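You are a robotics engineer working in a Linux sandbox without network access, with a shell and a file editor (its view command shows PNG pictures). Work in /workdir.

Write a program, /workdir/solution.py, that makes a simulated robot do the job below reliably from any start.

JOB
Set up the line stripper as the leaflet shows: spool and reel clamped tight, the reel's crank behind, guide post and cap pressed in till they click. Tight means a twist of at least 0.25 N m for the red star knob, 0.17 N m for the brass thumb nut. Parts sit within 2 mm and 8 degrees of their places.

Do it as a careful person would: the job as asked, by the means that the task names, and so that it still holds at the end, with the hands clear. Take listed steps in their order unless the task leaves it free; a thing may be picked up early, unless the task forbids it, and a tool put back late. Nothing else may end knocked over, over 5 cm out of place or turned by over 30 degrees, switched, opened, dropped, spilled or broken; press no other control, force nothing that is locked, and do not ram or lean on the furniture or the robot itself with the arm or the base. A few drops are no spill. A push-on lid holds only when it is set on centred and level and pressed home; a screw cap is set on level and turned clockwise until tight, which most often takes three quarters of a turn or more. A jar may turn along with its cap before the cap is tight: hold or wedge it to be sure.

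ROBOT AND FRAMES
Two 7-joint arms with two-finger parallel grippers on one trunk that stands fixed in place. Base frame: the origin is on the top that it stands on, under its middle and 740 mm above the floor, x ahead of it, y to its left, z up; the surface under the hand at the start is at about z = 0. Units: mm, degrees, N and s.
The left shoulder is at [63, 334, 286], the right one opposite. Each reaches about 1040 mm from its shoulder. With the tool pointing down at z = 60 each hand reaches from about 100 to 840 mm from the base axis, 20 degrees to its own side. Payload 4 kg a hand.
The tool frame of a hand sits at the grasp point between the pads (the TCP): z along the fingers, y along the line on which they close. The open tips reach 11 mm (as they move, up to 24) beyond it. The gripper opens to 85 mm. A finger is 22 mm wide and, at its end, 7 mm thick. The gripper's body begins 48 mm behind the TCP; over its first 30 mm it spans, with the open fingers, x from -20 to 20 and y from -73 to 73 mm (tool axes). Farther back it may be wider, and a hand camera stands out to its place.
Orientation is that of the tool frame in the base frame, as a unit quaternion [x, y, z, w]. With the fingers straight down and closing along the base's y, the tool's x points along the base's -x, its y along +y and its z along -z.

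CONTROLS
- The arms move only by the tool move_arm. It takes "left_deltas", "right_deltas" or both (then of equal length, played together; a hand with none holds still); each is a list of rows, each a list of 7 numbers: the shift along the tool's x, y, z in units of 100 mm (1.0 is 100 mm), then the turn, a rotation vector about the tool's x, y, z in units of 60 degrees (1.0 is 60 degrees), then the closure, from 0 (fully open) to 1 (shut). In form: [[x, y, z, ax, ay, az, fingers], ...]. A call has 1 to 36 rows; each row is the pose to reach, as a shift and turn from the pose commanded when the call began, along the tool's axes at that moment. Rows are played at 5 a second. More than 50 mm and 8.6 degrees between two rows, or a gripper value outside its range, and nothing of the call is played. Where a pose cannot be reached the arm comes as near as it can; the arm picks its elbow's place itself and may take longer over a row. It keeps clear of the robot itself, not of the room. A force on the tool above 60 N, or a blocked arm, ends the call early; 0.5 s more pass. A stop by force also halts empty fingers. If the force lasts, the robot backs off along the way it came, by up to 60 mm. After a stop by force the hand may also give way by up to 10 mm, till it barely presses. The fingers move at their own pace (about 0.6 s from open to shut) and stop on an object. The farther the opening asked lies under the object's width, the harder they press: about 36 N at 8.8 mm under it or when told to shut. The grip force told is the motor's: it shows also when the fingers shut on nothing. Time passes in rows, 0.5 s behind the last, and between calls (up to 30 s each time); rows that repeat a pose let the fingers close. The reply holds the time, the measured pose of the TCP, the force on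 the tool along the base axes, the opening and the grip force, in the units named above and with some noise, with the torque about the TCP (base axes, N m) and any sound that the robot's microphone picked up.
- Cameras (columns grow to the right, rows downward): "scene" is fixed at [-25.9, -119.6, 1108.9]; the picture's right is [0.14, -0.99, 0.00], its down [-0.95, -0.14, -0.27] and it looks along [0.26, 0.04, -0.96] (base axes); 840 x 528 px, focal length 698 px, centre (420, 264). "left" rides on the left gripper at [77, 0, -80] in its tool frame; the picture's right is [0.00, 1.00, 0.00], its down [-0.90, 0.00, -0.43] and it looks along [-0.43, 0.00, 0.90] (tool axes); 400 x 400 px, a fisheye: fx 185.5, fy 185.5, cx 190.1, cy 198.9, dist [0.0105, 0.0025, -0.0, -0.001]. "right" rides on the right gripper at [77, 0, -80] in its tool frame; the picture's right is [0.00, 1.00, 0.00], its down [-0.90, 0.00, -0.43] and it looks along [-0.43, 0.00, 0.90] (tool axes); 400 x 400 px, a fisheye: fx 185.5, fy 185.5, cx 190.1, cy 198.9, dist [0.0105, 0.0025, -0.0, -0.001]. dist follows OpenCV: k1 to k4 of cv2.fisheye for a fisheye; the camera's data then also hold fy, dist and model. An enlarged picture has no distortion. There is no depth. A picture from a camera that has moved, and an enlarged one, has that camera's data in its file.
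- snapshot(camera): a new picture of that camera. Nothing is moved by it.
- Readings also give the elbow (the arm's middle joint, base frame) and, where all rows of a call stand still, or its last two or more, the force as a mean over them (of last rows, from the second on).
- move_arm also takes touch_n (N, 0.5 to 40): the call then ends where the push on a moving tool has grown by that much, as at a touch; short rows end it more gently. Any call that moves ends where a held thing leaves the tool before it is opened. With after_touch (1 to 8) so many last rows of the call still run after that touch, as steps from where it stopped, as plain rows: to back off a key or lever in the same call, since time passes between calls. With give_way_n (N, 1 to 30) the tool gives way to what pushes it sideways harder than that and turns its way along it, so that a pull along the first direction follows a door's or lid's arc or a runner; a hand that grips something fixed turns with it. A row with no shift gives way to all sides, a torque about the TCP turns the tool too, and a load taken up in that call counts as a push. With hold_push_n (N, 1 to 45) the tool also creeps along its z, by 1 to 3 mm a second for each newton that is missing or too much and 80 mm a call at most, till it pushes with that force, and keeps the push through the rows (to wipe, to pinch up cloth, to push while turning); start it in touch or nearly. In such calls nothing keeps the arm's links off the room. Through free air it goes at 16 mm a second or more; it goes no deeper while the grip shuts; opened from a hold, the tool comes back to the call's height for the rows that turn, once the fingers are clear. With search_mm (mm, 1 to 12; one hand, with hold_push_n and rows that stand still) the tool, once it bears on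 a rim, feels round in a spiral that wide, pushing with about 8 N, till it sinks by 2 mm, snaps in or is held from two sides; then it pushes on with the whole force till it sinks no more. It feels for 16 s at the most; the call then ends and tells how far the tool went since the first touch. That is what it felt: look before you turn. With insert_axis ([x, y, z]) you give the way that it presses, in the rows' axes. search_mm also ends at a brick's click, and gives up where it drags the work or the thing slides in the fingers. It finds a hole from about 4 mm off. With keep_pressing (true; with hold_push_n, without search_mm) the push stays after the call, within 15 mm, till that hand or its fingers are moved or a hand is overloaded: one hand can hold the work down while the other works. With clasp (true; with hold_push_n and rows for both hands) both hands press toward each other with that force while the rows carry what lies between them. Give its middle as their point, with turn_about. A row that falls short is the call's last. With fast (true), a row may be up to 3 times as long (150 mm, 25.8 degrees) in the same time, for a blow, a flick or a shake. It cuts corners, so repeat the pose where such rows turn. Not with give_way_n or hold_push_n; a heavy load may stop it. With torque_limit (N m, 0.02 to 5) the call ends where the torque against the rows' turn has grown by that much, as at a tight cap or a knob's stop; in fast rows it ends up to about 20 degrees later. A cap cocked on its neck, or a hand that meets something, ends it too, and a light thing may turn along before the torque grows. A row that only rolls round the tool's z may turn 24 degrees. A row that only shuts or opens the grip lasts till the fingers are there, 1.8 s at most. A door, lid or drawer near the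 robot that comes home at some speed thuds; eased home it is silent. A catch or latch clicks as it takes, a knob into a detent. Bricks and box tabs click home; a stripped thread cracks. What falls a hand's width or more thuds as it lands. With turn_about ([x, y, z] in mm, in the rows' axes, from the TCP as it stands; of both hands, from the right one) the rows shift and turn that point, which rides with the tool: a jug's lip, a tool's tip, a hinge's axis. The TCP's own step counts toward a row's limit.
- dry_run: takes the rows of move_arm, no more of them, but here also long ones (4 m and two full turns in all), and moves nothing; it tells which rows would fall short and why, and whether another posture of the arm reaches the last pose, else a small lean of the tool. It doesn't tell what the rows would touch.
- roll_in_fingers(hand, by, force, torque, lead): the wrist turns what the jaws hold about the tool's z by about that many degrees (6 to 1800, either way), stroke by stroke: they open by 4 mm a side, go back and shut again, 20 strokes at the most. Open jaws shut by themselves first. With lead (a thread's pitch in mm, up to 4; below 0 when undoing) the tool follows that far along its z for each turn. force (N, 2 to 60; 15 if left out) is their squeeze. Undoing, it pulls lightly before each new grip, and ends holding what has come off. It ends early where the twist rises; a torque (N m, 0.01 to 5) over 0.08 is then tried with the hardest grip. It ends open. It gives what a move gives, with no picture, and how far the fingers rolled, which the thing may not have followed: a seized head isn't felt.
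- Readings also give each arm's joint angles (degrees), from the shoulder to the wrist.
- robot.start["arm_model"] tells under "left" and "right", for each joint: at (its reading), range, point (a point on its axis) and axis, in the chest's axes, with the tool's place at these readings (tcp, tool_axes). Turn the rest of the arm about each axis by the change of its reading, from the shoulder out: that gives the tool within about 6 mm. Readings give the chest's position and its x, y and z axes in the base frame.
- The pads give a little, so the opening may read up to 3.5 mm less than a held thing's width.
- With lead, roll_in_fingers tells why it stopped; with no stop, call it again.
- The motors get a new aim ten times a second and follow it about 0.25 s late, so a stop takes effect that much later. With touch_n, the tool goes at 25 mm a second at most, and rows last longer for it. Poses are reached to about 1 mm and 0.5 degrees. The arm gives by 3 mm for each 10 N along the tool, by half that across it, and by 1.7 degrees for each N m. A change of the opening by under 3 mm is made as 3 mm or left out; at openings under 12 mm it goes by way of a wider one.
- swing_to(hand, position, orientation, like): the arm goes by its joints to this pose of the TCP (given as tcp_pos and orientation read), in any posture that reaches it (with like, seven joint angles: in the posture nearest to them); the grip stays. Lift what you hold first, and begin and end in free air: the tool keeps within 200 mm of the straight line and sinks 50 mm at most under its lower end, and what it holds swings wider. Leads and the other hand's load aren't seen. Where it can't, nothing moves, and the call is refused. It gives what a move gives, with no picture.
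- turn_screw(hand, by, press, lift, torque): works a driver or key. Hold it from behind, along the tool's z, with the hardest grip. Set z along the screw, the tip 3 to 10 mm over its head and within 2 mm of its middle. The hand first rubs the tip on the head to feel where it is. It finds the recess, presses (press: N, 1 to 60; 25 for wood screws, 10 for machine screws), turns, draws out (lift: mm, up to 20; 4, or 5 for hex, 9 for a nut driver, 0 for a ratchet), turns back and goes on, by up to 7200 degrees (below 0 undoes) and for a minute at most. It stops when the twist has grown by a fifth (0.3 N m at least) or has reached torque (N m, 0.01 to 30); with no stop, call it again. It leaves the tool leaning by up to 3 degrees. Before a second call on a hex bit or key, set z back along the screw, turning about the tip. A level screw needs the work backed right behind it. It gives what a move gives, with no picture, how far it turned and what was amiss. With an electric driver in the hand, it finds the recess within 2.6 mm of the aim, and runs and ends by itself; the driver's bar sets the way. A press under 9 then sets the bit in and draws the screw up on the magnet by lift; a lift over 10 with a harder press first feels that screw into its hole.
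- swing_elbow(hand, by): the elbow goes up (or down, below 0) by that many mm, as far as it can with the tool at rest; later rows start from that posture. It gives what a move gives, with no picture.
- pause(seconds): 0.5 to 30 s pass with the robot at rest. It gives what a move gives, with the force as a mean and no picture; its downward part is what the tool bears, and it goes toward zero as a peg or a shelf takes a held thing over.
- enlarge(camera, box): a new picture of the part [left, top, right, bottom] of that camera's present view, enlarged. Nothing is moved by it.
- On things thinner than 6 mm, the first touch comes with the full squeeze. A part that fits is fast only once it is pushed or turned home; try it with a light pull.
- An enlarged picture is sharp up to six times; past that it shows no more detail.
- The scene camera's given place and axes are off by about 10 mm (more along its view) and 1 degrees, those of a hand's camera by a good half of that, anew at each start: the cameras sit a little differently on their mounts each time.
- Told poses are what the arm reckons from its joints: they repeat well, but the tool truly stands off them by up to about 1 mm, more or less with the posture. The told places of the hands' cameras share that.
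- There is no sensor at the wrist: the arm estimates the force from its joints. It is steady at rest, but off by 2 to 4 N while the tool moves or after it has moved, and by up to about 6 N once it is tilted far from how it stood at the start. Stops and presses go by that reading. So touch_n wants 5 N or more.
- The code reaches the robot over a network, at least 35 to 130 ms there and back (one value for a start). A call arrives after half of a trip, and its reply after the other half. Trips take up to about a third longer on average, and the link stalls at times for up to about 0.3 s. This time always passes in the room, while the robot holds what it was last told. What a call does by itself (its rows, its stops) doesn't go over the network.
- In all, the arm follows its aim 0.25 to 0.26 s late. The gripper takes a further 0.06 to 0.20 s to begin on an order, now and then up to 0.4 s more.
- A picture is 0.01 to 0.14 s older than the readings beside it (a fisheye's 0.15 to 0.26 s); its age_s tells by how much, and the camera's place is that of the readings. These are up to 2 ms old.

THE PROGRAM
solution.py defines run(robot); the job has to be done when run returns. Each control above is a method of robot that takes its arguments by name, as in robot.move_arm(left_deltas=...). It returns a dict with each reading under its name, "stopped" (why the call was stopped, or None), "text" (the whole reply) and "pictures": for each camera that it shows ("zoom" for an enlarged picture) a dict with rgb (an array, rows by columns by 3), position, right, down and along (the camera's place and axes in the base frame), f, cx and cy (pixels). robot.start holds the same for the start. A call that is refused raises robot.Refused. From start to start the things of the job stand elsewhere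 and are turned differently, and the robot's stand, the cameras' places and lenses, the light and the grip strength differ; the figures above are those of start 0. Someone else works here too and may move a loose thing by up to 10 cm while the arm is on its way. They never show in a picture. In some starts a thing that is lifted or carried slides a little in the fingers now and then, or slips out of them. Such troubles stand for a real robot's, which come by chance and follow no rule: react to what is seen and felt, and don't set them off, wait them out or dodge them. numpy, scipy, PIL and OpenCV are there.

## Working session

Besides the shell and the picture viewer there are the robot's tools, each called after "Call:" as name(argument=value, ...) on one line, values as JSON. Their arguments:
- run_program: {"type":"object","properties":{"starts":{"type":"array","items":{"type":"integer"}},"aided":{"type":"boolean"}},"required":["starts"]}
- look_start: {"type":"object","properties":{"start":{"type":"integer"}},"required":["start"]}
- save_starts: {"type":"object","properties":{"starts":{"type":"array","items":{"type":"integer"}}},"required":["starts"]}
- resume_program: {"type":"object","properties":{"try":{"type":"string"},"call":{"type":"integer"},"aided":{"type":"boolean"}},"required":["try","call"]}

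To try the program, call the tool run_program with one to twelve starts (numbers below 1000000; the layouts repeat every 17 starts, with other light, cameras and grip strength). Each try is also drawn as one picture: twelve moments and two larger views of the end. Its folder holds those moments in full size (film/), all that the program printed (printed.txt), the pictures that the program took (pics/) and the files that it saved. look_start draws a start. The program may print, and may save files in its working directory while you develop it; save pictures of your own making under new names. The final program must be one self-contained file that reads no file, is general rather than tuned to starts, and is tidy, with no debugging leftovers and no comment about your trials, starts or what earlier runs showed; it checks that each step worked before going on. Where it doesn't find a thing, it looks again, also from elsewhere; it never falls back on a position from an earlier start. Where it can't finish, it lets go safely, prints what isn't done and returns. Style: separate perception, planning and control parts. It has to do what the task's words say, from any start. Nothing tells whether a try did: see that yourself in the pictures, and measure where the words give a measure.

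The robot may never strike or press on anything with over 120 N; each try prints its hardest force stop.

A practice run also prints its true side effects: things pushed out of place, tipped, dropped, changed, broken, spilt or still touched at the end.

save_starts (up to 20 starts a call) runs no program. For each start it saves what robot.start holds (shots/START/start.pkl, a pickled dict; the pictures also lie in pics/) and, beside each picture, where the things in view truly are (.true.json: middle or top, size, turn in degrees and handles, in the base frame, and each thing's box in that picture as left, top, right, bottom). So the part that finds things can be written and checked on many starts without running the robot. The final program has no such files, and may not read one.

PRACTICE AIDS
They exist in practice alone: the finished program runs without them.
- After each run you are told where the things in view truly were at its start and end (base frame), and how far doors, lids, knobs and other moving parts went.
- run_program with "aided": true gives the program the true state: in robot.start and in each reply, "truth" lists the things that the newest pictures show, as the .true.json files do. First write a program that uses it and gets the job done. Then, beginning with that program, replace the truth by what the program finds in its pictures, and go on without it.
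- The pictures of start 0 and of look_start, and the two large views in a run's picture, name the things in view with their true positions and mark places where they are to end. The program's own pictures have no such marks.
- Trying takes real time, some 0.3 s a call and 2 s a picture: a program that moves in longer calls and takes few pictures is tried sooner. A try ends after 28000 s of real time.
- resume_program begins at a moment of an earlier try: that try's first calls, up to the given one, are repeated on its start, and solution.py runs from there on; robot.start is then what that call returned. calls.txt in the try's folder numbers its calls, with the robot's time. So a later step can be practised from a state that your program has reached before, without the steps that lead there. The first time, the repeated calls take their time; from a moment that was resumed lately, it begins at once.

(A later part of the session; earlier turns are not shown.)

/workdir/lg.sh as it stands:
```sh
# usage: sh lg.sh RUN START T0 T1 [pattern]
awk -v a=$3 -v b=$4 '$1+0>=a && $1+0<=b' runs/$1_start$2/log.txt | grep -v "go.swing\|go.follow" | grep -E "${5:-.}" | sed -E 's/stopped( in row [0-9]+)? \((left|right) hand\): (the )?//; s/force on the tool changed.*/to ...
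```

```bash
cd /workdir && cat src/f_grasping.py
```

```text
# ======================================================================================
# Planning: grasps, transfers and screwing strokes
# ======================================================================================

HOVER = 55.0            # how far back along the fingers a hand stops before it goes for a part
STEEPEST = 57.0         # how far from the vertical the fingers may point
PAD_HALF_WIDTH = 11.0
RELEASE_GAP = 7.0
PLACE_BACKS = (0, 12, 30, HOVER)


@dataclass
class Grasps:
    """Ways to hold a kind of part: the tool's poses in the part's frame, the widths, how poor each hold is,
    and a number shared by the holds that differ only in where the pads touch."""
    tools: np.ndarray
    widths: np.ndarray
    costs: np.ndarray
    groups: np.ndarray


@lru_cache(maxsize=None)
def grasps_of(kind):
    rows = []
    for group, (handle, slant) in enumerate(itertools.product(kind.handles, range(-180, 180, 5))):
        low, high = handle.z
        reach = tip_reach(handle.width)
        lines = grid(handle.lines, [0], (low + high) / 2 + spread((high - low) / 2, 0.5))
        for aside, depth in itertools.product((0, -3, 3, -6, 6), (-1, 0, 1, 2, 3, 4, 6, 8, 11)):
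            tool = tool_down(UP * (low + high) / 2, 0, slant) @ pose((aside, 0, depth - reach))
            x, _, z = apply(inverse(tool), lines).T
            on_pad = np.clip(np.minimum(PAD_HALF_WIDTH - np.abs(x), reach - z) / 3, 0, 1)
            held = 0.5 * on_pad.reshape(len(handle.lines), -1).sum(axis=1).min()
            if held >= 2.5:
                rows += [(pose(yaw=yaw) @ tool, handle.width, handle.cost + 40 / held + abs(aside) / 10,
                          360 * group + yaw) for yaw in handle.yaws]
    tools, widths, costs, groups = (np.array(column) for column in zip(*rows))
    clear = kind.shape.solids.distance(fingertips(tools, widths)).reshape(len(rows), -1).min(axis=1) > 2
    return Grasps(tools[clear], widths[clear], costs[clear], groups[clear])


def fingertips(tools, widths):
    """Points along the ends of both fingers, for each of these poses and openings."""
    spots = grid((-PAD_HALF_WIDTH, 0, PAD_HALF_WIDTH), (-1, 1), [1])
    sizes = np.stack([np.ones_like(widths), widths / 2 + 7, tip_reach(widths)], axis=-1)
    return (spots * sizes[..., None, :]) @ tools[:, :3, :3].transpose(0, 2, 1) + tools[:, None, :3, 3]


@dataclass
class Target:
    """Where a part is to go: any of these poses, reached straight down from the entry height."""
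    frames: np.ndarray
    costs: np.ndarray
    floor: float
    steepest: float
    entry: float = 0.0


def seat_target(kind, seat):
    middle = kind.shape.middle
    flips = [pose()] + [pose(middle, roll=180) @ pose(-middle)] * kind.reversible
    frames = np.array([seat @ pose(UP * kind.stays_up, yaw) @ flip
                       for yaw in range(0, 360, kind.shape.period or 15) for flip in flips])
    return Target(frames, np.zeros(len(frames)), 0.0, kind.slant, kind.entry - kind.stays_up)


def spot_target(kind, spot, lying):
    """A free spot as a target. Where the fingers would touch first, the part may fall the last bit."""
    shape = kind.shape
    postures = ([pose(pitch=90) @ pose(yaw=spin) for spin in range(0, 360, 15)] if lying else
                [pose(), pose(roll=180)][:1 + kind.reversible])
    attitudes = [pose(yaw=yaw) @ posture @ pose(-shape.middle) for yaw in range(0, 360, 30) for posture in postures]
    steadiest = max(map(shape.lowest, attitudes))
    frames, costs = zip(*((shifted(attitude, spot + UP * (fall - shape.lowest(attitude))), fall * (1 + lying))
                          for attitude in attitudes if shape.lowest(attitude) > steadiest - 0.7
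                          for fall in (0, 1.5, 3)))
    return Target(np.array(frames), np.array(costs), spot[2], STEEPEST)


@dataclass
class Transfer:
    """One hand takes a part, with the tool at this pose in the part's frame, and brings it to the goal."""
    part: Thing
    hand: str
    grasp: np.ndarray
    width: float
    opening: float
    goal: np.ndarray
    target: Target
    cost: float


class TransferPlanner:
    """Plans the moves of one part, from the pose given or else from where it is."""

    def __init__(self, world, part, frame=None):
        self.world, self.part = world.without(part), part
        self.frame = part.frame if frame is None else frame
        self.spaces = {hand: Space(hand, self.world) for hand in SIDES}
        self.grasps = grasps_of(part.kind)
        self._picks, self._placings = {}, {}

    @cached_property
    def _candidates(self):
        """(cost, number) of the grasps that come from above and leave room for the fingertips, the best first."""
        tools = self.frame @ self.grasps.tools
        tilts = np.degrees(np.arccos(np.clip(-tools[:, 2, 2], -1, 1)))
        numbers = np.flatnonzero((tilts < STEEPEST) & (np.abs(tools[:, 2, 1]) < 0.6))
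        tools = tools[numbers]
        near = self.world.obstacles.near(apply(self.frame, self.part.shape.middle), 100)
        tips = fingertips(tools, self.grasps.widths[numbers])
        room = near.distance(tips).reshape(tips.shape[:2]).min(axis=1)
        costs = self.grasps.costs[numbers] + tilts[numbers] / 15 + 10 * np.abs(tools[:, 2, 1]) + 4 / np.clip(room, 1, 4)
        for failed in self.part.missed:
            costs += 15 * ((tools[:, :3, :3] * failed[:3, :3]).sum(axis=1) ** 2 > 0.9).all(axis=1)
        return sorted(zip(costs[room > 1.2], numbers[room > 1.2]))

    def _pick(self, hand, number):
        """The cost of taking the part with this grasp, and the opening to come with."""
        if (hand, number) not in self._picks:
            space, width = self.spaces[hand], self.grasps.widths[number]
            tool = self.frame @ self.grasps.tools[number]
            lift = space.crowding([shifted(tool, UP * rise) for rise in (0.5, 20, 50)], width)
            if lift < np.inf:
                lift += 3 * space.crowding([drawn_in(hand, shifted(tool, UP * rise)) for rise in (130, 260)], width, 8)
            options = [(np.inf, width)]
            if lift < np.inf and self._clears_part(number):
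                way = [backed(tool, back) for back in (1, 5, 15, 30, HOVER)]
                options = [(lift + 40 / gap + space.crowding(way, width + gap), width + gap) for gap in (14, 6)]
            self._picks[hand, number] = min(options)
        return self._picks[hand, number]

    def _clears_part(self, number):
        tool, opening = self.grasps.tools[number], round(self.grasps.widths[number] + 6)
        return all(self.part.shape.solids.distance(apply(tool, points)).min() >= margin + 0.5
                   for points, _, _, margin in hand_points(opening))

    def placing(self, hand, tool, width, target):
        """The cost of lowering the part with the tool into this pose, letting go and drawing back."""
        key = (hand, width, target.entry, np.rint(20 * tool + 0.123).astype(int).tobytes())
        if key not in self._placings:
            space = self.spaces[hand]
            lowered = [shifted(tool, UP * rise) for rise in np.linspace(target.entry + 20, 0, 4)]
            cost = space.crowding([backed(tool, back) for back in PLACE_BACKS], width + RELEASE_GAP)
            self._placings[key] = cost if cost == np.inf else cost + space.crowding(lowered, width)
        return self._placings[key]

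    def can_pick(self, dearest=np.inf):
        tried = Counter()
        for _, number in self._candidates:
            tried[self.grasps.groups[number]] += 1
            if tried[self.grasps.groups[number]] <= 2 and any(self._pick(hand, number)[0] < dearest for hand in SIDES):
                return True
        return False

    @staticmethod
    def goals(target, grasp, width):
        """The target's poses that this grasp can bring the part into, and their costs."""
        tools = target.frames @ grasp
        tilts = np.degrees(np.arccos(np.clip(-tools[:, 2, 2], -1, 1)))
        usable = np.flatnonzero((tilts < target.steepest + 1) & (np.abs(tools[:, 2, 1]) < 0.14))
        usable = usable[fingertips(tools[usable], width)[..., 2].min(axis=1) > target.floor + 1.2]
        return target.frames[usable], (target.costs + tilts / 8)[usable]

    def to(self, target):
        """The best transfer to the target, or None."""
        best, least, hopeless, tried = None, np.inf, np.inf, Counter()
        for grasp_cost, number in self._candidates:
            if grasp_cost > hopeless:
                break
            grasp, width, group = self.grasps.tools[number], self.grasps.widths[number], self.grasps.groups[number]
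            goals, costs = self.goals(target, grasp, width) if tried[group] < 2 else ([], [])
            tried[group] += len(goals) > 0
            for hand, (goal, goal_cost) in itertools.product(SIDES, zip(goals, costs)):
                base, tool = grasp_cost + goal_cost, goal @ grasp
                pick_cost, opening = self._pick(hand, number) if base < hopeless else (np.inf, 0)
                if base + pick_cost < least and reaches(hand, tool):
                    cost = (base + pick_cost + self.placing(hand, tool, width, target)
                            + swing_time(hand, self.frame @ grasp, tool) / 5)
                    if cost < least:
                        least, hopeless = cost, (cost + base) / 2 - 3
                        best = Transfer(self.part, hand, grasp, width, opening, goal, target, cost)
        return best

    def to_spot(self, onward, lying=False):
        """A transfer to a free spot from where the part can go on to the onward target, or None.
        If it is laid on its side there, it will be stood up first."""
        kind, best, least = self.part.kind, None, np.inf
        later = self.world.when_due(kind)
        spots = free_spots(later, self.part, onward.frames[0, :3, 3]) if self.can_pick() else []
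        for tried, spot in enumerate(spots):
            if least < 52 + 8 * tried:
                break
            first = self.to(spot_target(kind, spot, lying))
            following = spot_target(kind, spot, False) if lying else onward
            second = first and TransferPlanner(later, self.part, first.goal).to(following)
            if second and first.cost + second.cost < least:
                best, least = first, first.cost + second.cost
        return best


def free_spots(world, part, destination, count=12):
    """Spots on the bench and on the stripper's base with room for the part and a hand, the handiest first."""
    radius, obstacles = length(part.shape.edges.points[:, :2]).max(), world.obstacles
    spots = apply(world.stripper.frame, grid(np.arange(-200, 330, 15), np.arange(-480, 560, 15), [0]))
    spots[:, 2] = world.stripper.solids.heights(spots, [BASE_HEIGHT])
    rims = (spots[:, None] + (radius + 10) * heading(np.arange(0, 360, 90))).reshape(-1, 3)
    rims = world.stripper.solids.heights(rims, [BASE_HEIGHT]).reshape(len(spots), -1)
    spots = spots[(rims == spots[:, 2:]).all(axis=1)]
    standing = obstacles.tops[:, None] > spots[:, 2] + 1
    room = np.where(standing, obstacles.distances(spots + UP * 5), np.inf).min(axis=0) - radius
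    strain = sum(np.maximum(np.abs(length((spots - shoulder)[:, :2]) - 460) - 200, 0) for shoulder in SHOULDERS.values())
    costs = (length(spots - part.middle) + 1.5 * length(spots - destination) + 3 * strain
             + 4 * np.maximum(240 - length(spots), 0) - 12 * np.minimum(room, 50))
    chosen = []
    for index in np.argsort(costs):
        if room[index] > 15 and len(chosen) < count and all(length(spots[index] - spot) > 80 for spot in chosen):
            chosen.append(spots[index])
    return chosen


def set_aside(world, part, seat=None):
    """A transfer that stands the part on a free spot, or lays it on its side if it is upside down."""
    onward = seat_target(part.kind, world.seats(part.kind)[0] if seat is None else seat)
    return TransferPlanner(world, part).to_spot(onward, lying=tilt_of(part.frame) > 110 and not part.kind.reversible)


def hindrances(world, part, seat):
    """The loose parts that lie where this part goes, or that could not be taken once it is there."""
    fitted = Thing(part.shape, seat)
    later = World([*world.without(part).things, fitted])
    for other in later.loose():
        gap = fitted.solids.distance(apply(other.frame, other.shape.edges.points)).min()
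        if gap < 6 or gap < 100 and not TransferPlanner(later, other).can_pick(dearest=15):
            yield other


def crowders(world, part):
    """The loose parts round this one that leave no room to take it, the nearest first."""
    for other in sorted(world.without(part).loose(), key=lambda other: length(other.middle - part.middle)):
        if length(other.middle - part.middle) < 180 and TransferPlanner(world.without(other), part).can_pick():
            yield other


def plan_set_down(world, hand, tool, load):
    """A pose on a free spot for a part that is in the hand; else the one that it was taken from."""
    planner, grasp, options = TransferPlanner(world, load.part), inverse(load.in_tool), []
    for lying in (False, True):
        for spot in free_spots(planner.world, load.part, tool[:3, 3]):
            target = spot_target(load.part.kind, spot, lying)
            for goal, cost in zip(*planner.goals(target, grasp, load.width)):
                cost += planner.placing(hand, goal @ grasp, load.width, target) + swing_time(hand, tool, goal @ grasp) / 5
                options += [(cost, goal)] * int(cost < np.inf)
            if options:
                return min(options, key=lambda option: option[0])[1]
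    return load.origin


def plan_press(world, part, seat, nearest_hand, start):
    """A hand, and its pose with the shut fingertips on top of the part."""
    top = seat[:3, 3] + UP * (part.shape.solids.tops.max() + part.kind.stays_up)
    spaces = {hand: Space(hand, world.without(part)) for hand in SIDES}
    options = []
    for hand, yaw, slant in itertools.product(SIDES, range(0, 360, 30), (0, 8, -8)):
        tool = backed(tool_down(top, yaw, slant), tip_reach(0))
        way = swing_time(hand, start, tool) if hand == nearest_hand else 15
        options.append((spaces[hand].crowding([tool, shifted(tool, UP * 45)], 0) + abs(slant) + way / 5, hand, tool))
    return min(options, key=lambda option: option[0])[1:]


@dataclass
class Strokes:
    """How a hand turns a part down its thread: from this pose, clockwise by the sweep, again and again."""
    hand: str
    start: np.ndarray
    sweep: float
    opening: float


def plan_strokes(world, part, seat, nearest_hand):
    """The longest and most upright strokes for which there is room, or None."""
    handle, shape = part.kind.handles[0], part.shape
    opening = 2 * length(shape.edges.points[:, :2]).max() + RELEASE_GAP
    yaws = yaw_of(part.frame) - np.arange(0, 360, 15)
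    stride = (shape.period or 15) // 15
    options = []
    for hand, slant, raised in itertools.product(SIDES, (0, 6, -6, 10, -10, 15, -15), (0, 2)):
        space = Space(hand, world.without(part))
        at = seat[:3, 3] + UP * (handle.z[0] - 0.5 + raised)
        tools = [backed(tool_down(at, yaw, slant), tip_reach(handle.width)) for yaw in yaws]
        rolls = [abs(joints_of(hand, tool)[5]) for tool in tools]
        costs = [space.crowding([tool, backed(tool, HOVER)], opening) + max(roll - 95, 0) / 8
                 for tool, roll in zip(tools, rolls)] * 2
        for first, count in itertools.product(range(0, len(yaws), stride), range(4, 13, stride)):
            cost = max(costs[first:first + count + 1]) + 60 / count + abs(slant) / 3 + raised + (hand != nearest_hand)
            options.append((cost, Strokes(hand, tools[first], 15 * count, opening)))
    cost, strokes = min(options, key=lambda option: option[0])
    return strokes if cost < np.inf else None
```

```bash
cd /workdir && cat src/g_control.py
```

```text
# ======================================================================================
# Control: the arms
# ======================================================================================

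ROWS_PER_CALL = 36
ROW_SHIFT, ROW_TURN, ROW_ROLL = 30.0, 8.0, 23.0
TOUCH = 7.0
PROOF_TURN = 4.0        # a stop lets the twist go, so it is measured after turning on by this much


class Trouble(Exception):
    """A step did not go as planned."""


class Dropped(Trouble):
    """The part has left the hand."""


def between(start, end, share):
    step = inverse(start) @ end
    return start @ twist(share * step[:3, 3], share * turn_of(step))


def paced(leg, row_shift):
    """The leg cut into rows, starting and ending gently."""
    steps = [inverse(a) @ b for a, b in zip(leg, leg[1:])]
    marks = np.cumsum([0] + [max(length(step[:3, 3]) / row_shift, length(turn_of(step)) / ROW_TURN) for step in steps])
    if marks[-1] < 1e-3:
        return []
    count = int(np.ceil(marks[-1] + 1.1))
    speeds = np.r_[0.5, np.ones(count - 2), 0.4]
    places = np.interp(np.cumsum(speeds) * marks[-1] / speeds.sum(), marks, np.arange(len(leg)))
    indices = np.minimum(places.astype(int), len(leg) - 2)
    return [between(leg[index], leg[index + 1], place - index) for index, place in zip(indices, places)]


class Arm:
    """An arm with its latest readings. Its aim is the pose last asked of it, from which rows are counted."""

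    def __init__(self, robot, hand):
        self.robot, self.hand = robot, hand
        self.camera = Camera(robot, hand)
        self.opening = FULL_OPENING
        self.load = None
        self.clicked = False
        self._read(robot.start)

    def _read(self, reply, aim=None):
        def reading(name):
            return np.array(reply[f"{self.hand}_{name}"], float)

        self.tool = pose(reading("tcp_pos"))
        self.tool[:3, :3] = Rotation.from_quat(reading("orientation")).as_matrix()
        self.force, self.torque = reading("contact_force"), reading("torque")
        self.width = float(reading("width"))
        self.stopped = reply.get("stopped") or ""
        self.aim = self.tool if self.stopped or aim is None else aim
        self.clicked |= any(sound in str(reply.get("heard")) for sound in ("snap", "click"))
        if self.load and ("left the tool" in self.stopped or self.width < self.load.width - 5):
            raise Dropped(f"the {self.load.part.kind.name} has slipped out")

    @property
    def solids(self):
        return arm_solids(self.hand, self.tool, self.width)

    def play(self, poses, **options):
        """Goes through the poses, one a row. Tells whether it got to the end."""
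        closure = float(np.clip(1 - self.opening / FULL_OPENING, 0, 1))
        for first in range(0, len(poses), ROWS_PER_CALL):
            batch = poses[first:first + ROWS_PER_CALL]
            steps = [inverse(self.aim) @ tool for tool in batch]
            rows = [[*np.r_[step[:3, 3] / 100, turn_of(step) / 60].round(6).tolist(), closure] for step in steps]
            try:
                reply = self.robot.move_arm(**{f"{self.hand}_deltas": rows}, **options)
            except self.robot.Refused as refusal:
                raise Trouble(f"the {self.hand} arm cannot move so: {refusal}") from refusal
            self._read(reply, None if "hold_push_n" in options else batch[-1])
            if self.stopped:
                return False
        return True

    def rest(self, rows=2, **options):
        return self.play([self.aim] * rows, **options)

    def come_to_rest(self):
        self._read(self.robot.pause(seconds=0.5), self.aim)

    def set_opening(self, opening, rows=1):
        self.opening = min(opening, FULL_OPENING)
        self.rest(rows)

    def follow(self, leg, row_shift=ROW_SHIFT):
        """Goes along the leg through free air."""
        if leg and not self.play(paced([self.aim, *leg], row_shift)):
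            raise Trouble(f"the {self.hand} arm has met something")

    def feel(self, *stretches, touch=TOUCH):
        """Goes to each pose at its pace, in mm a row, until it touches something. Tells whether it did."""
        rows = [self.aim]
        for goal, row_shift in stretches:
            rows += paced([rows[-1], goal], row_shift)
        return not self.play(rows[1:], touch_n=touch)

    def swing(self, goal, splits=2):
        """Goes to a pose by the joints, into the posture with the elbow up."""
        joints, side = joints_of(self.hand, goal), SIDES[self.hand]
        like = np.insert(joints, 2, 0) * (-side, 1, 1, 1, side, 1, side)
        try:
            self._read(self.robot.swing_to(hand=self.hand, position=goal[:3, 3].tolist(), like=like.tolist(),
                                           orientation=Rotation.from_matrix(goal[:3, :3]).as_quat().tolist()), goal)
        except self.robot.Refused as refusal:
            if not splits:
                raise Trouble(f"the {self.hand} arm cannot get there: {refusal}") from refusal
            for stop in (tool_at(self.hand, (joints_of(self.hand, self.tool) + joints) / 2), goal):
                self.swing(stop, splits - 1)
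        if self.stopped:
            raise Trouble(f"the {self.hand} arm has met something")


class Rig:
    """Both arms. One works while the other is parked."""

    def __init__(self, robot, world):
        self.world = world
        self.arms = {hand: Arm(robot, hand) for hand in SIDES}
        self.arm = self.arms["left"]

    @property
    def solids(self):
        return joined(arm.solids for arm in self.arms.values())

    @property
    def clicked(self):
        """Whether a click was heard since a part was last taken up."""
        return any(arm.clicked for arm in self.arms.values())

    def forget_clicks(self):
        for arm in self.arms.values():
            arm.clicked = False

    def spread_out(self):
        """Parks both arms from where they are, high above everything."""
        for hand, arm in self.arms.items():
            arm.swing(parking(hand, self.world))

    def use(self, hand):
        if hand != self.arm.hand:
            self.park()
            self.arm = self.arms[hand]
        return self.arm

    def park(self):
        self.go(parking(self.arm.hand, self.world))

    def go(self, goal):
        arm = self.arm
        space = Space(arm.hand, self.world.without(arm.load and arm.load.part))
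        routes = space.routes(arm.aim, goal, arm.width, arm.load)
        if not routes:
            raise Trouble(f"the {arm.hand} arm has no free way")
        for route in routes:
            arm.follow(route.up[1:])
            for stop in route.across:
                arm.swing(stop)
            arm.follow(route.down[1:], 15)
        arm.come_to_rest()


# ======================================================================================
# Control: working in contact
# ======================================================================================

def reach_down(arm, tool):
    """Brings the open hand along its fingers to the pose."""
    if arm.feel((backed(tool, 40), 5), (backed(tool, 8), 4), (tool, 2)):
        short = apply(inverse(arm.tool), tool[:3, 3])[2]
        arm.follow([backed(arm.tool, 3)])
        if short > 2.5:
            raise Trouble("the fingers have landed on something")
    elif length(arm.tool[:3, 3] - tool[:3, 3]) > 2.5:
        raise Trouble("the hand has fallen short")


def grip(arm, transfer):
    tool = transfer.part.frame @ transfer.grasp
    reach_down(arm, tool)
    offset = apply(inverse(arm.tool), tool[:3, 3]) * (1, 0, 1)
    arm.set_opening(0, rows=2)
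    if not -4 < arm.width - transfer.width < 2.5:
        raise Trouble(f"the fingers have missed the {transfer.part.kind.name}")
    arm.load = Load(transfer.part, shifted(inverse(transfer.grasp), offset), arm.width, transfer.part.frame)


def let_go(arm):
    """Opens the hand, notes where the part was left, and draws back."""
    load, arm.load = arm.load, None
    load.part.frame, load.part.handled = arm.tool @ load.in_tool, True
    arm.set_opening(load.width + RELEASE_GAP, rows=2)
    arm.follow([backed(arm.aim, HOVER)], 15)


def lift(arm, height):
    """Raises the held part. One that does not come along is left where it is."""
    if arm.feel((shifted(arm.aim, UP * min(height, 8)), 2.5), (shifted(arm.aim, UP * height), 5), touch=16):
        let_go(arm)
        raise Trouble("the part is caught")


def lower(arm, goal, entry):
    """Lowers the held part toward the goal until it bears on something. Tells how far above it that was."""
    tool = goal @ inverse(arm.load.in_tool)
    above = arm.tool[2, 3] - tool[2, 3]
    stretches = [(entry + 5, 4), (max(entry - 28, 5), 1.5), (5, 4), (-8, 1.2)]
    arm.feel(*((shifted(tool, UP * height), pace) for height, pace in stretches if height < above))
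    return arm.tool[2, 3] - tool[2, 3]


def insert(arm, goal, entry):
    """Lowers the held part onto its seat. Where it catches on a rim, it feels round for the way.
    Tells whether it got there."""
    for turn in (4, -8):
        if lower(arm, goal, entry) < 2.5:
            return True
        arm.rest(hold_push_n=8, search_mm=4, insert_axis=(-arm.tool[2, :3]).tolist())
        eased = turned_about(shifted(arm.tool, UP * 2.5), goal[:3, 3], turn * (arm.load.part.shape.period == 90))
        arm.play([eased])
        found = eased @ arm.load.in_tool
        goal = shifted(found, UP * (goal[2, 3] - found[2, 3]))
    return lower(arm, goal, entry) < 2.5


def press_home(arm, tool):
    """Presses with the shut fingers, harder and harder, until it clicks. Tells whether it did."""
    arm.rest()
    unloaded = arm.force[2]
    if not arm.feel((shifted(tool, UP * 5), 5), (shifted(tool, -UP * 9), 1.2)):
        raise Trouble("there is nothing to press")
    for _ in range(14):
        push = arm.force[2] - unloaded
        if arm.clicked or push > 51:
            break
        arm.play([shifted(arm.aim, -UP * (2.0 if push < 40 else 1.0))] * 3)
    arm.play(paced([arm.aim, shifted(tool, UP * 45)], 8))
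    return arm.clicked


def screw_rows(tool, axis, start, end, lead, row_turn):
    """Poses of the tool turned clockwise about a vertical axis from one angle to another, following the thread."""
    if tilt_of(tool) < 179.9 or length((axis - tool[:3, 3])[:2]) > 0.05:
        row_turn = min(row_turn, ROW_TURN)
    angles = np.linspace(start, end, int(np.ceil(abs(end - start) / row_turn)) + 1)
    return [shifted(turned_about(tool, axis, -angle), -UP * lead * angle / 360) for angle in angles]


def stroke(arm, kind, axis, strokes, angle, row_turn):
    """Grips, turns from this angle to the end of the sweep or until the part resists, and opens again.
    Gives the angle reached and the twist that the part bore there."""
    pushing = shifted(strokes.start, -UP)
    rows = screw_rows(pushing, axis, angle, strokes.sweep, kind.lead, row_turn)
    arm.opening, reached = 0, strokes.sweep
    if not arm.play([arm.aim, *rows], torque_limit=0.5):
        reached = (yaw_of(strokes.start @ inverse(arm.tool)) + 90) % 360 - 90 + PROOF_TURN
        arm.play(screw_rows(pushing, axis, reached - PROOF_TURN, reached, kind.lead, 2))
    held = arm.torque[2]
    arm.set_opening(strokes.opening)
    return reached, held - arm.torque[2]


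def tighten(arm, kind, axis, strokes, free_turn):
    """Screws a part down stroke by stroke, slowly once the free turn is used up.
    Gives the mean twist of the last three strokes."""
    angle, total, twists = 0.0, 0.0, [0.0] * 3
    reach_down(arm, strokes.start)
    while total < free_turn + 2000 and np.median(twists[-3:]) < 1.1 * kind.tight:
        reached, borne = stroke(arm, kind, axis, strokes, angle, ROW_ROLL if total < free_turn else ROW_TURN)
        twists.append(borne)
        total += max(reached - angle, 60)
        angle = (reached + 1) % kind.shape.period - 1 if kind.shape.period else 0.0
        if not arm.play(screw_rows(strokes.start, axis, reached, angle, kind.lead, ROW_ROLL)):
            raise Trouble("the hand has met something while turning back")
    arm.follow([backed(arm.aim, HOVER)], 15)
    return np.median(twists[-3:])
```

```bash
cd /workdir && cat src/h_job.py
```

```text
# ======================================================================================
# The job: looking round
# ======================================================================================

SURVEY_POINTS = ((-155, 450), (145, 450), (145, 150), (-155, 150))    # in the stripper's frame, for the left hand
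SEARCH_ORDER = (REEL, SPOOL, POST, KNOB, CAP, PLATE, DISC, CLAMP, NUT, ROLLER)


class Lookout:
    """Moves the cameras about, and keeps the world up to date."""

    def __init__(self, rig):
        self.rig, self.world = rig, rig.world

    def survey(self):
        """Calibrates the cameras and finds the stripper, the furniture and the parts."""
        rig, world, views = self.rig, self.world, []
        rig.spread_out()
        for hand in SIDES:
            camera = rig.use(hand).camera
            own = camera.wide(rig.solids)
            for tool in calibration_poses(hand):
                if self._try_to_go(tool):
                    own += camera.wide(rig.solids)
            camera.balance = white_balance(own)
            views += own
        rig.park()
        calibrate(views)
        stripper = find_stripper(views)
        if stripper.score < POSSIBLE:
            raise Trouble("the stripper is not to be seen")
        world.things = [Thing(STRIPPER, stripper.frame), Thing(UNSEEN, stripper.frame)]
        world.things.append(Thing(LEAFLET, find_leaflet(stripper.frame, views, TRUNK + world.stripper.solids).frame))
        rig.spread_out()
        views += self._sweep((0, 0, 0))
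        calibrate(views)
        world.things = [Thing(STRIPPER, find_stripper(views).frame)]
        world.things.append(Thing(LEAFLET, find_leaflet(world.stripper.frame, views, world.screens).frame))
        world.things += [Thing(board.shape, board.frame) for board in find_boards(self._bench, views, world.screens)]
        for any_attitude, kind in itertools.product((False, True), SEARCH_ORDER):
            count = self.missing(kind)
            fits = find_parts(kind, count + 2, self._bench, views, world, any_attitude)[:count] if count else []
            world.things += [Thing(kind.shape, found.frame, kind) for found in fits if found.score >= SURE]
        for kind in SEARCH_ORDER:
            self._follow_up(kind, self._bench, views)

    @property
    def _bench(self):
        return apply(self.world.stripper.frame, BENCH)

    def missing(self, kind):
        return sum(other is kind for other, _ in STEPS) - sum(thing.kind is kind for thing in self.world.things)

    def _sweep(self, offset):
        """Wide views of the whole bench."""
        views = []
        for hand in sorted(SIDES, key=lambda hand: hand != self.rig.arm.hand):
            for x, y in SURVEY_POINTS[::-1]:
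                point = apply(self.world.stripper.frame, (x, y * SIDES[hand], 0)) + offset
                if self._go_to_see(point, 100, 430, [hand], TRUNK):
                    views += self.rig.arm.camera.wide(self.rig.solids)
        return views

    def _go_to_see(self, point, radius, distance, hands, screens, eyes=()):
        """Brings the camera of one of these hands to where it sees the point. Tells whether it could."""
        rig = self.rig
        options = {hand: viewpoint(Space(hand, self.world), screens, point, radius, distance, rig.arms[hand].tool, eyes)
                   for hand in hands}
        for hand in sorted(hands, key=lambda hand: options[hand][0] + 8 * (hand != rig.arm.hand)):
            if options[hand][1] is not None:
                rig.use(hand)
                if self._try_to_go(options[hand][1]):
                    return True
        return False

    def _try_to_go(self, tool):
        try:
            self.rig.go(tool)
        except Trouble as trouble:
            print(f"A view is left out: {trouble}.")
            return False
        return True

    def _views_of(self, part, count):
        """Close views of a part from different sides."""
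        rig, radius, views = self.rig, part.shape.radius, []
        screens = self.world.without(part).screens
        point = part.middle + UP * (part.solids.tops.max() - part.middle[2]) / 2
        for _ in range(count):
            if self._go_to_see(point, 0.8 * radius, 200 + radius, SIDES, screens, [view.eye for view in views]):
                views.append(rig.arm.camera.close(rig.arm.tool, part.middle, radius + 20, rig.solids))
        return views

    def _look_for(self, kind, frame):
        """Takes a close look at where a missing part may lie."""
        part = Thing(kind.shape, frame, kind)
        self.world.things.append(part)
        try:
            found = refit(part, self._views_of(part, 3), self.world)
        finally:
            self.world.things.remove(part)
        if found.score >= SURE and not self.world.has_part_at(found.middle):
            self.world.things.append(Thing(kind.shape, found.frame, kind))

    def _follow_up(self, kind, area, views):
        """Goes to each place where these views may show a missing part."""
        for found in find_parts(kind, 4, area, views, self.world, True)[:4] if self.missing(kind) else []:
            if self.missing(kind) and found.score >= POSSIBLE:
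                self._look_for(kind, found.frame)

    def search(self, kind):
        """Looks all over the bench for a missing part."""
        missing, views = self.missing(kind), []
        for offset in ((40, 50, 0), (-60, -60, 0)):
            if self.missing(kind) == missing:
                views += self._sweep(offset)
                self._follow_up(kind, self._bench, views)

    def lose(self, part):
        """Looks for a part round where it was last, then at that very place once more, then everywhere."""
        self.world.things.remove(part)
        kind, around, views = part.kind, part.middle * (1, 1, 0), []
        missing = self.missing(kind)
        for _ in range(3):
            if self._go_to_see(around, 100, 400, SIDES, TRUNK, [view.eye for view in views[::2]]):
                views += self.rig.arm.camera.wide(self.rig.solids)
        self._follow_up(kind, np.clip([around - 250, around + 250], *self._bench), views)
        if self.missing(kind) == missing:
            self._look_for(kind, part.frame)
        if self.missing(kind) == missing:
            self.search(kind)

    def inspect(self, part):
        """Measures where the part lies, and gives the views. If it is gone, it is searched for."""
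        views = self._views_of(part, 2)
        found = refit(part, views, self.world)
        if found.score < LIKELY:
            self.lose(part)
            raise Trouble(f"the {part.kind.name} was no longer in its place")
        part.frame = found.frame
        return views

    def confirm(self, part, views):
        """A last look from over the part, just before the hand goes down."""
        rig, world = self.rig, self.world.without(part)
        view = rig.arm.camera.close(rig.arm.tool, part.middle, part.shape.radius + 12, rig.solids)
        found = fit(part.shape, part.frame, [view], world.screens, 3, LEVEL_MOVES)
        if found.score < 0.3 or length(found.middle - part.middle) > 3:
            return False
        part.frame = levelled(fit(part.shape, part.frame, views + [view], world.screens, 2), views + [view], world).frame
        return True

    def look_in_hand(self):
        """Follows how the held part has moved in the fingers since the last such look."""
        arm, load = self.rig.arm, self.rig.arm.load
        shape = load.part.shape
        view = arm.camera.close(arm.tool, apply(arm.tool @ load.in_tool, shape.middle), shape.radius + 10, self.rig.solids)
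        expected = load.seen.frame if load.seen else load.in_tool
        seen = fit_in_hand(shape, expected, arm.tool, view, self.world.without(load.part).screens)
        if seen.score >= LIKELY:
            load.in_tool = slid(load, seen)
            load.seen = seen


def slid(load, seen):
    """The pose of a held part after a look at it. The first look counts only where it clearly differs
    from the plan; later ones count by how they differ from the one before."""
    before = load.seen or Fit(seen.shape, load.in_tool)
    shift, turn = (seen.middle - before.middle) * (1, 0, 1), turn_of(seen.frame @ inverse(before.frame))
    sight = unit(before.middle - CAMERA_PLACE)
    if load.seen:
        shift *= length(np.cross(shift, sight)) > 0.6 or length(shift) > 3
    else:
        shift -= sight * shift[2] / sight[2]
        shift *= np.interp(length(shift), (1.5, 3), (0.3, 1))
    turn *= length(turn) > 1.5 + 30 / seen.shape.radius
    middle = apply(load.in_tool, seen.shape.middle)
    return twist(middle + shift, turn) @ pose(-middle) @ load.in_tool


# ======================================================================================
# The job: the leaflet's steps
# ======================================================================================

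ATTEMPTS = 10


def misfit(part, seat):
    """How far the part is off its seat: sideways, upward and in its attitude."""
    shape, local = part.shape, inverse(seat) @ part.frame
    offset = apply(local, shape.middle) - shape.middle
    if part.kind.reversible and local[2, 2] < 0:
        local = local @ pose(roll=180)
    turned = wrap(yaw_of(local), shape.period) if shape.period and not part.kind.lead else 0
    return length(offset[:2]), offset[2], max(tilt_of(local), abs(turned))


def sits(part, seat, raised=0.0):
    aside, above, angle = misfit(part, seat)
    return aside < 2.5 and -4 < above < raised + 2.5 and angle < 7


class Fitter:
    def __init__(self, robot):
        self.world = World()
        self.rig = Rig(robot, self.world)
        self.lookout = Lookout(self.rig)

    @property
    def undone(self):
        return [kind.name for kind, _ in STEPS[sum(thing.fitted for thing in self.world.things):]]

    def work(self):
        """Does the steps in their order."""
        self.lookout.survey()
        for kind, seat in STEPS:
            self._do_step(kind, self.world.stripper.frame @ seat)
            print(f"The {kind.name} is fitted.")

    def stand_back(self):
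        self._free_hand()
        self.rig.park()

    def _do_step(self, kind, seat):
        for _ in range(ATTEMPTS):
            try:
                self._free_hand()
                if self._advance(kind, seat):
                    return
            except Trouble as trouble:
                print(f"Trying again: {trouble}.")
        raise Trouble(f"the {kind.name} cannot be fitted")

    def _advance(self, kind, seat):
        """Does the next thing that the step needs. Tells whether the step is complete."""
        world, lookout = self.world, self.lookout
        if not world.loose(kind):
            lookout.search(kind)
        if not world.loose(kind):
            raise Trouble(f"no {kind.name} is to be seen")
        part = min(world.loose(kind), key=lambda part: length(part.middle - seat[:3, 3]) + 100 * len(part.missed))
        for other in list(hindrances(world, part, seat)):
            self._clear_away(other)
        views = lookout.inspect(part)
        if sits(part, seat, raised=kind.stays_up + 1):
            part.fitted = self._fasten(part, seat)
            return part.fitted
        transfer = TransferPlanner(world, part).to(seat_target(kind, seat)) or set_aside(world, part, seat)
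        if transfer:
            self._carry_out(transfer, views)
        elif not any(self._clear_away(other) for other in crowders(world, part)):
            raise Trouble(f"there is no way to take the {kind.name}")
        return False

    def _clear_away(self, part):
        views = self.lookout.inspect(part)
        transfer = set_aside(self.world, part)
        if transfer:
            self._carry_out(transfer, views)
        return bool(transfer)

    def _carry_out(self, transfer, views):
        self._take(transfer, views)
        self._put(transfer.goal, transfer.target.entry)

    def _take(self, transfer, views):
        part, arm = transfer.part, self.rig.use(transfer.hand)
        tool = part.frame @ transfer.grasp
        missed, part.missed = part.missed, (*part.missed, tool)
        arm.set_opening(transfer.opening)
        self.rig.go(backed(tool, HOVER))
        if not self.lookout.confirm(part, views):
            raise Trouble(f"the {part.kind.name} is not where it was")
        try:
            grip(arm, transfer)
        except Trouble:
            arm.set_opening(transfer.opening)
            arm.follow([backed(tool, HOVER)], 15)
            raise
        part.missed = missed
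        self.lookout.look_in_hand()
        lift(arm, 25)
        self.rig.forget_clicks()

    def _put(self, goal, entry=0.0):
        arm, above = self.rig.arm, shifted(goal, UP * (entry + 20))
        self.rig.go(above @ inverse(arm.load.in_tool))
        for _ in range(2):
            self.lookout.look_in_hand()
            arm.follow([shifted(above, -UP * 10) @ inverse(arm.load.in_tool)], 6)
            if insert(arm, goal, entry) if entry else lower(arm, goal, 0) < 8:
                return let_go(arm)
            lift(arm, (above - arm.tool @ arm.load.in_tool)[2, 3])
        raise Trouble(f"the {arm.load.part.kind.name} does not go down")

    def _free_hand(self):
        """After a trouble: sets down what the hand still holds, or looks for what it has lost."""
        arm = self.rig.arm
        if not arm.load:
            return
        load, part = arm.load, arm.load.part
        part.frame = arm.tool @ load.in_tool
        try:
            arm.rest()
            self._put(plan_set_down(self.world, arm.hand, arm.tool, load))
        except Dropped:
            arm.load, part.frame = None, arm.tool @ load.in_tool
            arm.set_opening(load.width + RELEASE_GAP)
            arm.follow([drawn_in(arm.hand, shifted(arm.tool, UP * 60))], 15)
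            self.lookout.lose(part)

    def _fasten(self, part, seat):
        """Presses or screws a part home that lies on its seat. Tells whether it is fast."""
        kind, rig = part.kind, self.rig
        if kind.clicks and not rig.clicked:
            hand, tool = plan_press(self.world, part, seat, rig.arm.hand, rig.arm.tool)
            arm = rig.use(hand)
            arm.set_opening(0)
            rig.go(shifted(tool, UP * 25))
            return press_home(arm, tool)
        if kind.lead:
            strokes = plan_strokes(self.world, part, seat, rig.arm.hand)
            if not strokes:
                raise Trouble(f"there is no room to turn the {kind.name}")
            arm = rig.use(strokes.hand)
            arm.set_opening(strokes.opening)
            rig.go(backed(strokes.start, HOVER))
            free_turn = 360 * (min(misfit(part, seat)[1], kind.stays_up) - 1.5) / kind.lead - strokes.sweep
            reached = tighten(arm, kind, seat[:3, 3], strokes, free_turn)
            print(f"The {kind.name} has taken a twist of {reached:.2f} N m.")
            part.frame = seat @ pose(yaw=yaw_of(arm.tool @ FINGERS_DOWN))
            self.lookout.inspect(part)
            return sits(part, seat)
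        return True


def run(robot):
    fitter = Fitter(robot)
    for action in (fitter.work, fitter.stand_back):
        try:
            action()
        except Trouble as trouble:
            print(f"Stopped: {trouble}.")
    print(f"Not fitted: {', '.join(fitter.undone)}." if fitter.undone else "The stripper is set up.")
```

```bash
cd /workdir && sh lg.sh 019 0 709 838 | grep -v "left out\|Trying again: the left arm has no" | cut -c1-190 | head -90; cat dev/spy.py
```

```text
709 c342 l _fasten.press_home 9 [329.1 51.3 193.4] y-150.0 t0.1 f [1 -0 0] tq -0.21 w0.0 g29 q3 1 
709 STATE 342
709 P The post is fitted.
713 c344 r go.come_to_rest 0 [350 -459.6 420.2] y0.1 t0.3 f [0 0 3] tq -0.11 w46.4 g0 q3 12 
716 c348 r go.come_to_rest 0 [350 -459.6 420.2] y0.1 t0.3 f [0 0 2] tq -0.11 w46.4 g0 q3 12 
720 c352 r go.come_to_rest 0 [350 -459.5 420.2] y0.1 t0.3 f [0 0 2] tq -0.10 w46.4 g0 q3 12 
724 c356 r go.come_to_rest 0 [350 -459.6 420.2] y0.1 t0.3 f [0 0 2] tq -0.10 w46.4 g0 q3 12 
730 c360 r go.come_to_rest 0 [350 -459.6 420.2] y0.1 t0.3 f [0 0 2] tq -0.09 w46.4 g0 q3 12 
736 c363 r go.come_to_rest 0 [274.9 -100.1 309.7] y0.1 t0.1 f [-0 0 0] tq -0.02 w46.4 g0 q3 -2 
739 c367 r go.come_to_rest 0 [430.6 -99 348.4] y0.1 t0.1 f [1 -0 1] tq 0.01 w46.4 g0 q3 -0 
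743 c371 r go.come_to_rest 0 [450.8 -365.3 348.4] y-60.0 t0.3 f [1 -2 1] tq 0.00 w46.4 g0 q3 1 
748 c375 r go.come_to_rest 0 [250.6 -467.4 309.5] y-40.1 t0.2 f [-1 -1 2] tq -0.07 w46.4 g0 q3 2 
748 S roller 7s [485 23 15] 0.60 [438 70 15] 0.07 [257 214 26] 0.07
761 c380 r go.come_to_rest 0 [495.8 -34 159.3] y99.9 t0.3 f [-0 -2 2] tq -0.04 w46.4 g0 q3 -1 
766 c383 r go.come_to_rest 0 [430.6 23.7 127.4] y-180.0 t20.1 f [-0 -3 2] tq 0.17 w46.4 g0 q3 -3 
772 c387 r go.come_to_rest 0 [476.1 76.4 127.6] y100.1 t20.0 f [1 -3 0] tq -0.10 w46.4 g0 q3 0 
772 F roller [486.1 23.6 15] y178.9 t90.0 s 0.67 truth [486 23 15] y-91.0 t90 [381, 384, 388]
775 c390 r go.come_to_rest 0 [488.5 38.9 139.6] y80.3 t0.1 f [-0 -1 -1] tq -0.03 w46.4 g0 q3 -1 
780 c393 r go.come_to_rest 0 [431.3 23.8 127.5] y179.9 t20.0 f [1 -2 2] tq 0.12 w46.4 g0 q3 2 
780 F roller [485.9 23.5 15] y178.4 t90.0 s 0.74 truth [486 23 15] y-91.0 t90 [391, 394]
780 T roller 0s None
780 T roller 1s left 35 o44 [468.3 19.5 31.9] y-7.8 t46.9 -> [335.3 -46.4 39.5] y-105.0 t45.0
780 T roller 5s left 14 o44 [339.9 -29.5 39.7] y150.0 t0.0 -> [329.7 50.5 118.3] y165.1 t0.0
794 c397 r go.come_to_rest 0 [350 -459.8 419.9] y0.2 t0.1 f [-1 -1 2] tq -0.17 w46.4 g0 q3 10 
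796 c398 l _take.set_opening 1 [350.1 480.2 419.5] y-0.2 t0.2 f [-0 0 -0] tq -0.28 w44.4 g0 q3 -0 
808 c402 r go.come_to_rest 0 [350 -459.8 419.9] y0.2 t0.1 f [-1 -1 2] tq -0.17 w46.4 g0 q3 10 
808 C True [485.8 23.5 15] y178.4 t90.0
813 c404 l reach_down.feel 21 [468.1 20 32.2] y-7.8 t47.2 f [2 -0 -0] tq -0.03 w44.4 g0 q3 4 
814 c405 l grip.set_opening 2 [468 20 32.2] y-7.8 t47.2 f [2 0 0] tq -0.01 w29.9 g35 q3 4 
814 H roller d [-1.7 0.2 3.4] [0.7 1.6 -0.7] s 0.53 at [487 24.8 11.8] truth [486 24 15] y-92.0 t90 406
817 c407 l lift.feel 10 [468.3 20.1 57] y-7.8 t47.0 f [1 -1 -2] tq -0.15 w29.9 g36 q3 4 
830 c412 r go.come_to_rest 0 [350 -459.8 419.9] y0.2 t0.1 f [-1 -1 2] tq -0.18 w46.4 g0 q3 10 
830 H roller d [-1.4 0.2 5] [0.7 4.4 -0.7] s 0.59 at [341.9 -21 38.5] truth [340 -28 42] y-122.0 t179 413
832 c414 l _put.follow 3 [333.8 -52.2 50.8] y-105.8 t49.5 f [2 -0 0] tq 0.20 w29.9 g36 q3 -0 
835 c415 l lower.feel 15 [334.2 -52.3 38] y-105.5 t49.4 f [2 -1 1] tq 0.11 w29.6 g36 q3 -0 STOP touch
836 c416 l let_go.set_opening 2 [334.2 -52.2 37.9] y-105.5 t49.4 f [2 -1 1] tq 0.11 w36.8 g0 q3 -0 
838 !FAILED Traceback (most recent call last):
838 STATE 417
838 P The roller is fitted.
838 !FAILED Traceback (most recent call last):
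838 STATE 417
838 P The cap is fitted.
838 !FAILED Traceback (most recent call last):
838 STATE 417
838 P The reel is fitted.
838 !FAILED Traceback (most recent call last):
838 STATE 417
838 P The clamp is fitted.
838 !FAILED Traceback (most recent call last):
838 STATE 417
838 P The clamp is fitted.
838 !FAILED Traceback (most recent call last):
838 STATE 417
838 P The nut is fitted.
838 !FAILED Traceback (most recent call last):
838 STATE 417
838 P The nut is fitted.
838 P Stopped: the left arm has no free way.
838 P Not fitted: roller, cap, reel, clamp, clamp, nut, nut.
838 P wall 04:44:57 1142.44
import pickle,time,traceback,sys
_LOG=open('log.txt','w');_R=[None]
np.set_printoptions(precision=1,suppress=True,linewidth=250)
def log(*a):
    t=_R[0].last['clock'] if _R[0] else 0
    _LOG.write(' '.join(('%.0f '%t+' '.join('%.2f'%x if isinstance(x,float) else str(x) for x in a)).split(' ')).replace('[ ','[').replace('  ',' ').replace('  ',' ').replace('[ ','[')+'\n');_LOG.flush()
def print(*a): log('P',*a)
def fs(F,s=None): return f"{(apply(F,s.middle) if s else F[:3,3])} y{yaw_of(F):.1f} t{tilt_of(F):.1f}"
class Spy:
    def __init__(s,robot): s.r=robot;s.pics=[];s.start=robot.start;s.Refused=robot.Refused;s.last=robot.start;s.n=0;s.truth=[];s.arms={};s.events=[];s.known={};s.held=None
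    def __getattr__(s,n):
        def f(**k):
            s.n+=1
            if s.last['clock']>2400: raise SystemError('too long')
            try: r=getattr(s.r,n)(**k)
            except s.Refused as e: log('!REFUSED',s.n,n,e,k if n!='move_arm' else '');raise
            if 'clock' in r and 'left_tcp_pos' in r: s.last=r
            if n=='enlarge':
                z=r['pictures']['zoom'];s.truth=r.get('truth') or []
                for t in s.truth:
                    c=np.array(t['centre']);old=s.known.setdefault(t['name'],[]);many={'parts board':3,'black foot clamp':2,'brass thumb nut':2}.get(t['name'],1)
                    d=[length(c-o) for o in old]
                    if not d or min(d)>4 and len(old)<many: old.append(c)
                    elif min(d)>4:
                        same=[np.array(u['centre']) for u in s.truth if u['name']==t['name']]
                        i=min(range(len(old)),key=lambda i:d[i]+1e4*any(length(u-old[i])<4 for u in same))
                        if t['name']!=s.held: log('M',t['name'],old[i],c)
                        old[i]=c
                s.pics.append(dict(z,rgb=None,call=s.n,hand=k['camera'],truth=r.get('truth'),state={h:(a.tool.copy(),a.width) for h,a in s.arms.items()}));z['call']=s.n
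            elif n!='snapshot' and n!='dry_run':
                h=k.get('hand') or ('left' if 'left_deltas' in k else 'right');g=lambda x:np.array(r[h+'_'+x])
                T=pose(g('tcp_pos'));T[:3,:3]=Rotation.from_quat(g('orientation')).as_matrix()
                who=[x.name for x in traceback.extract_stack()[:-1] if x.name not in('play','rest')][-2:]
                log('c%d'%s.n,h[0],'.'.join(who),len(k.get(h+'_deltas',[])),fs(T@FINGERS_DOWN),'f',g('contact_force').round(),'tq %.2f'%g('torque')[2],'w%.1f g%.0f'%(g('width'),g('gripper_force')),'q3 %.0f'%g('joint angles')[2],'HEARD '+str(r['heard']) if r.get('heard') else '','STOP '+r['stopped'][:100].replace('; the commanded pose is now the measured one','') if r.get('stopped') else '')
            return r
        return f
def _wrap(owner,name,after):
    d=owner is None;f=globals()[name] if d else getattr(owner,name)
    def g(*a,**k):
        t=time.process_time();r=f(*a,**k)
        try: after(r,time.process_time()-t,*a)
        except Exception: log(traceback.format_exc())
        return r
    globals().__setitem__(name,g) if d else setattr(owner,name,g)
def _truth(name,p):
    c=[t for t in _R[0].truth if t['name']==name]
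    if not c: return ''
    t=min(c,key=lambda t:length(t['centre']-p));return f"truth {np.array(t['centre'])} y{t['yaw']} t{t['tilt']}"
_NAMES={id(v):k for k,v in list(globals().items()) if isinstance(v,(Shape,Kind))}
def _w(world): return [(_NAMES[id(t.kind or t.shape)],t.frame,t.fitted) for t in world.things]
def _refit(r,t,part,views,world):
    kind=part.kind
    log('F',kind.name,fs(r.frame,r.shape),'s',r.score,_truth(kind.name,r.middle),[v.call for v in views]);_R[0].events.append(('refit',kind.name,part.frame,[v.call for v in views],_w(world.without(part)),r.frame,r.score,part.handled))
def _hand(r,t,shape,in_tool,tool,view,screens):
    k=[k for k,_ in STEPS if k.shape is shape][0]
    log('H',k.name,'d',r.middle-apply(in_tool,shape.middle),turn_of(r.frame@inverse(in_tool)),'s',r.score,'at',apply(tool,r.middle),_truth(k.name,apply(tool,r.middle)),view.call);_R[0].events.append(('hand',k.name,tool@in_tool,[view.call],tool,tool@r.frame,r.score))
_wrap(None,'refit',_refit);_wrap(None,'fit_in_hand',_hand)
_wrap(None,'find_parts',lambda r,t,k,*a:log('S',k.name,'%.0fs'%t,*[f'{f.middle.round()} {f.score:.2f}' for f in r[:4]]))
_wrap(None,'find_stripper',lambda r,t,*a:log('S stripper',fs(r.frame),r.score))
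_wrap(None,'find_leaflet',lambda r,t,*a:log('S leaflet',fs(r.frame),r.score))
_wrap(None,'find_boards',lambda r,t,*a:log('S boards',*[f'{f.middle.round()} {f.score:.2f}' for f in r]))
_wrap(None,'plan_strokes',lambda r,t,*a:log('T strokes',r and (r.hand,fs(r.start@FINGERS_DOWN),r.sweep)))
_wrap(TransferPlanner,'to',lambda r,t,s,g:log('T',s.part.kind.name,'%.0fs'%t,r and f"{r.hand} {r.cost:.0f} o{r.opening} {fs(s.frame@r.grasp@FINGERS_DOWN)} -> {fs(r.goal@r.grasp@FINGERS_DOWN)}"))
_wrap(Arm,'__init__',lambda r,t,s,robot,h:robot.arms.__setitem__(h,s))
_wrap(View,'__init__',lambda r,t,s,p,*a:setattr(s,'call',p['call']))
_wrap(Lookout,'confirm',lambda r,t,s,p,v:log('C',r,fs(p.frame,p.shape)))
_wrap(None,'grip',lambda r,t,a,tr:setattr(_R[0],'held',tr.part.kind.name))
def _dump(*a):
    R=_R[0];pickle.dump(dict(pics=R.pics,events=R.events,cams={h:(a.camera.correction,a.camera.balance) for h,a in R.arms.items()}),open('run.pkl','wb'))
def _state(r,t,s,*a):
    _R[0].events.append(('state',_R[0].n,_w(s.world),s.rig.arm.hand));log('STATE',_R[0].n);_dump()
_ds=Fitter._do_step
def _ds2(s,*a):
    try: _ds(s,*a)
    except Exception:
        log('!FAILED',traceback.format_exc()[-600:]);s._free_hand()
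    if _R[0].last['clock']>2200: raise SystemError('too long')
Fitter._do_step=_ds2;ATTEMPTS=7
_wrap(Fitter,'_do_step',_state);_wrap(Lookout,'survey',_state)
_run=run
def run(robot):
    _R[0]=Spy(robot);t0=time.time();log('wall',time.strftime('%X'))
    try: _run(_R[0])
    except Exception: log('!EXC',traceback.format_exc())
    _dump();log('P wall',time.strftime('%X'),time.time()-t0)
```

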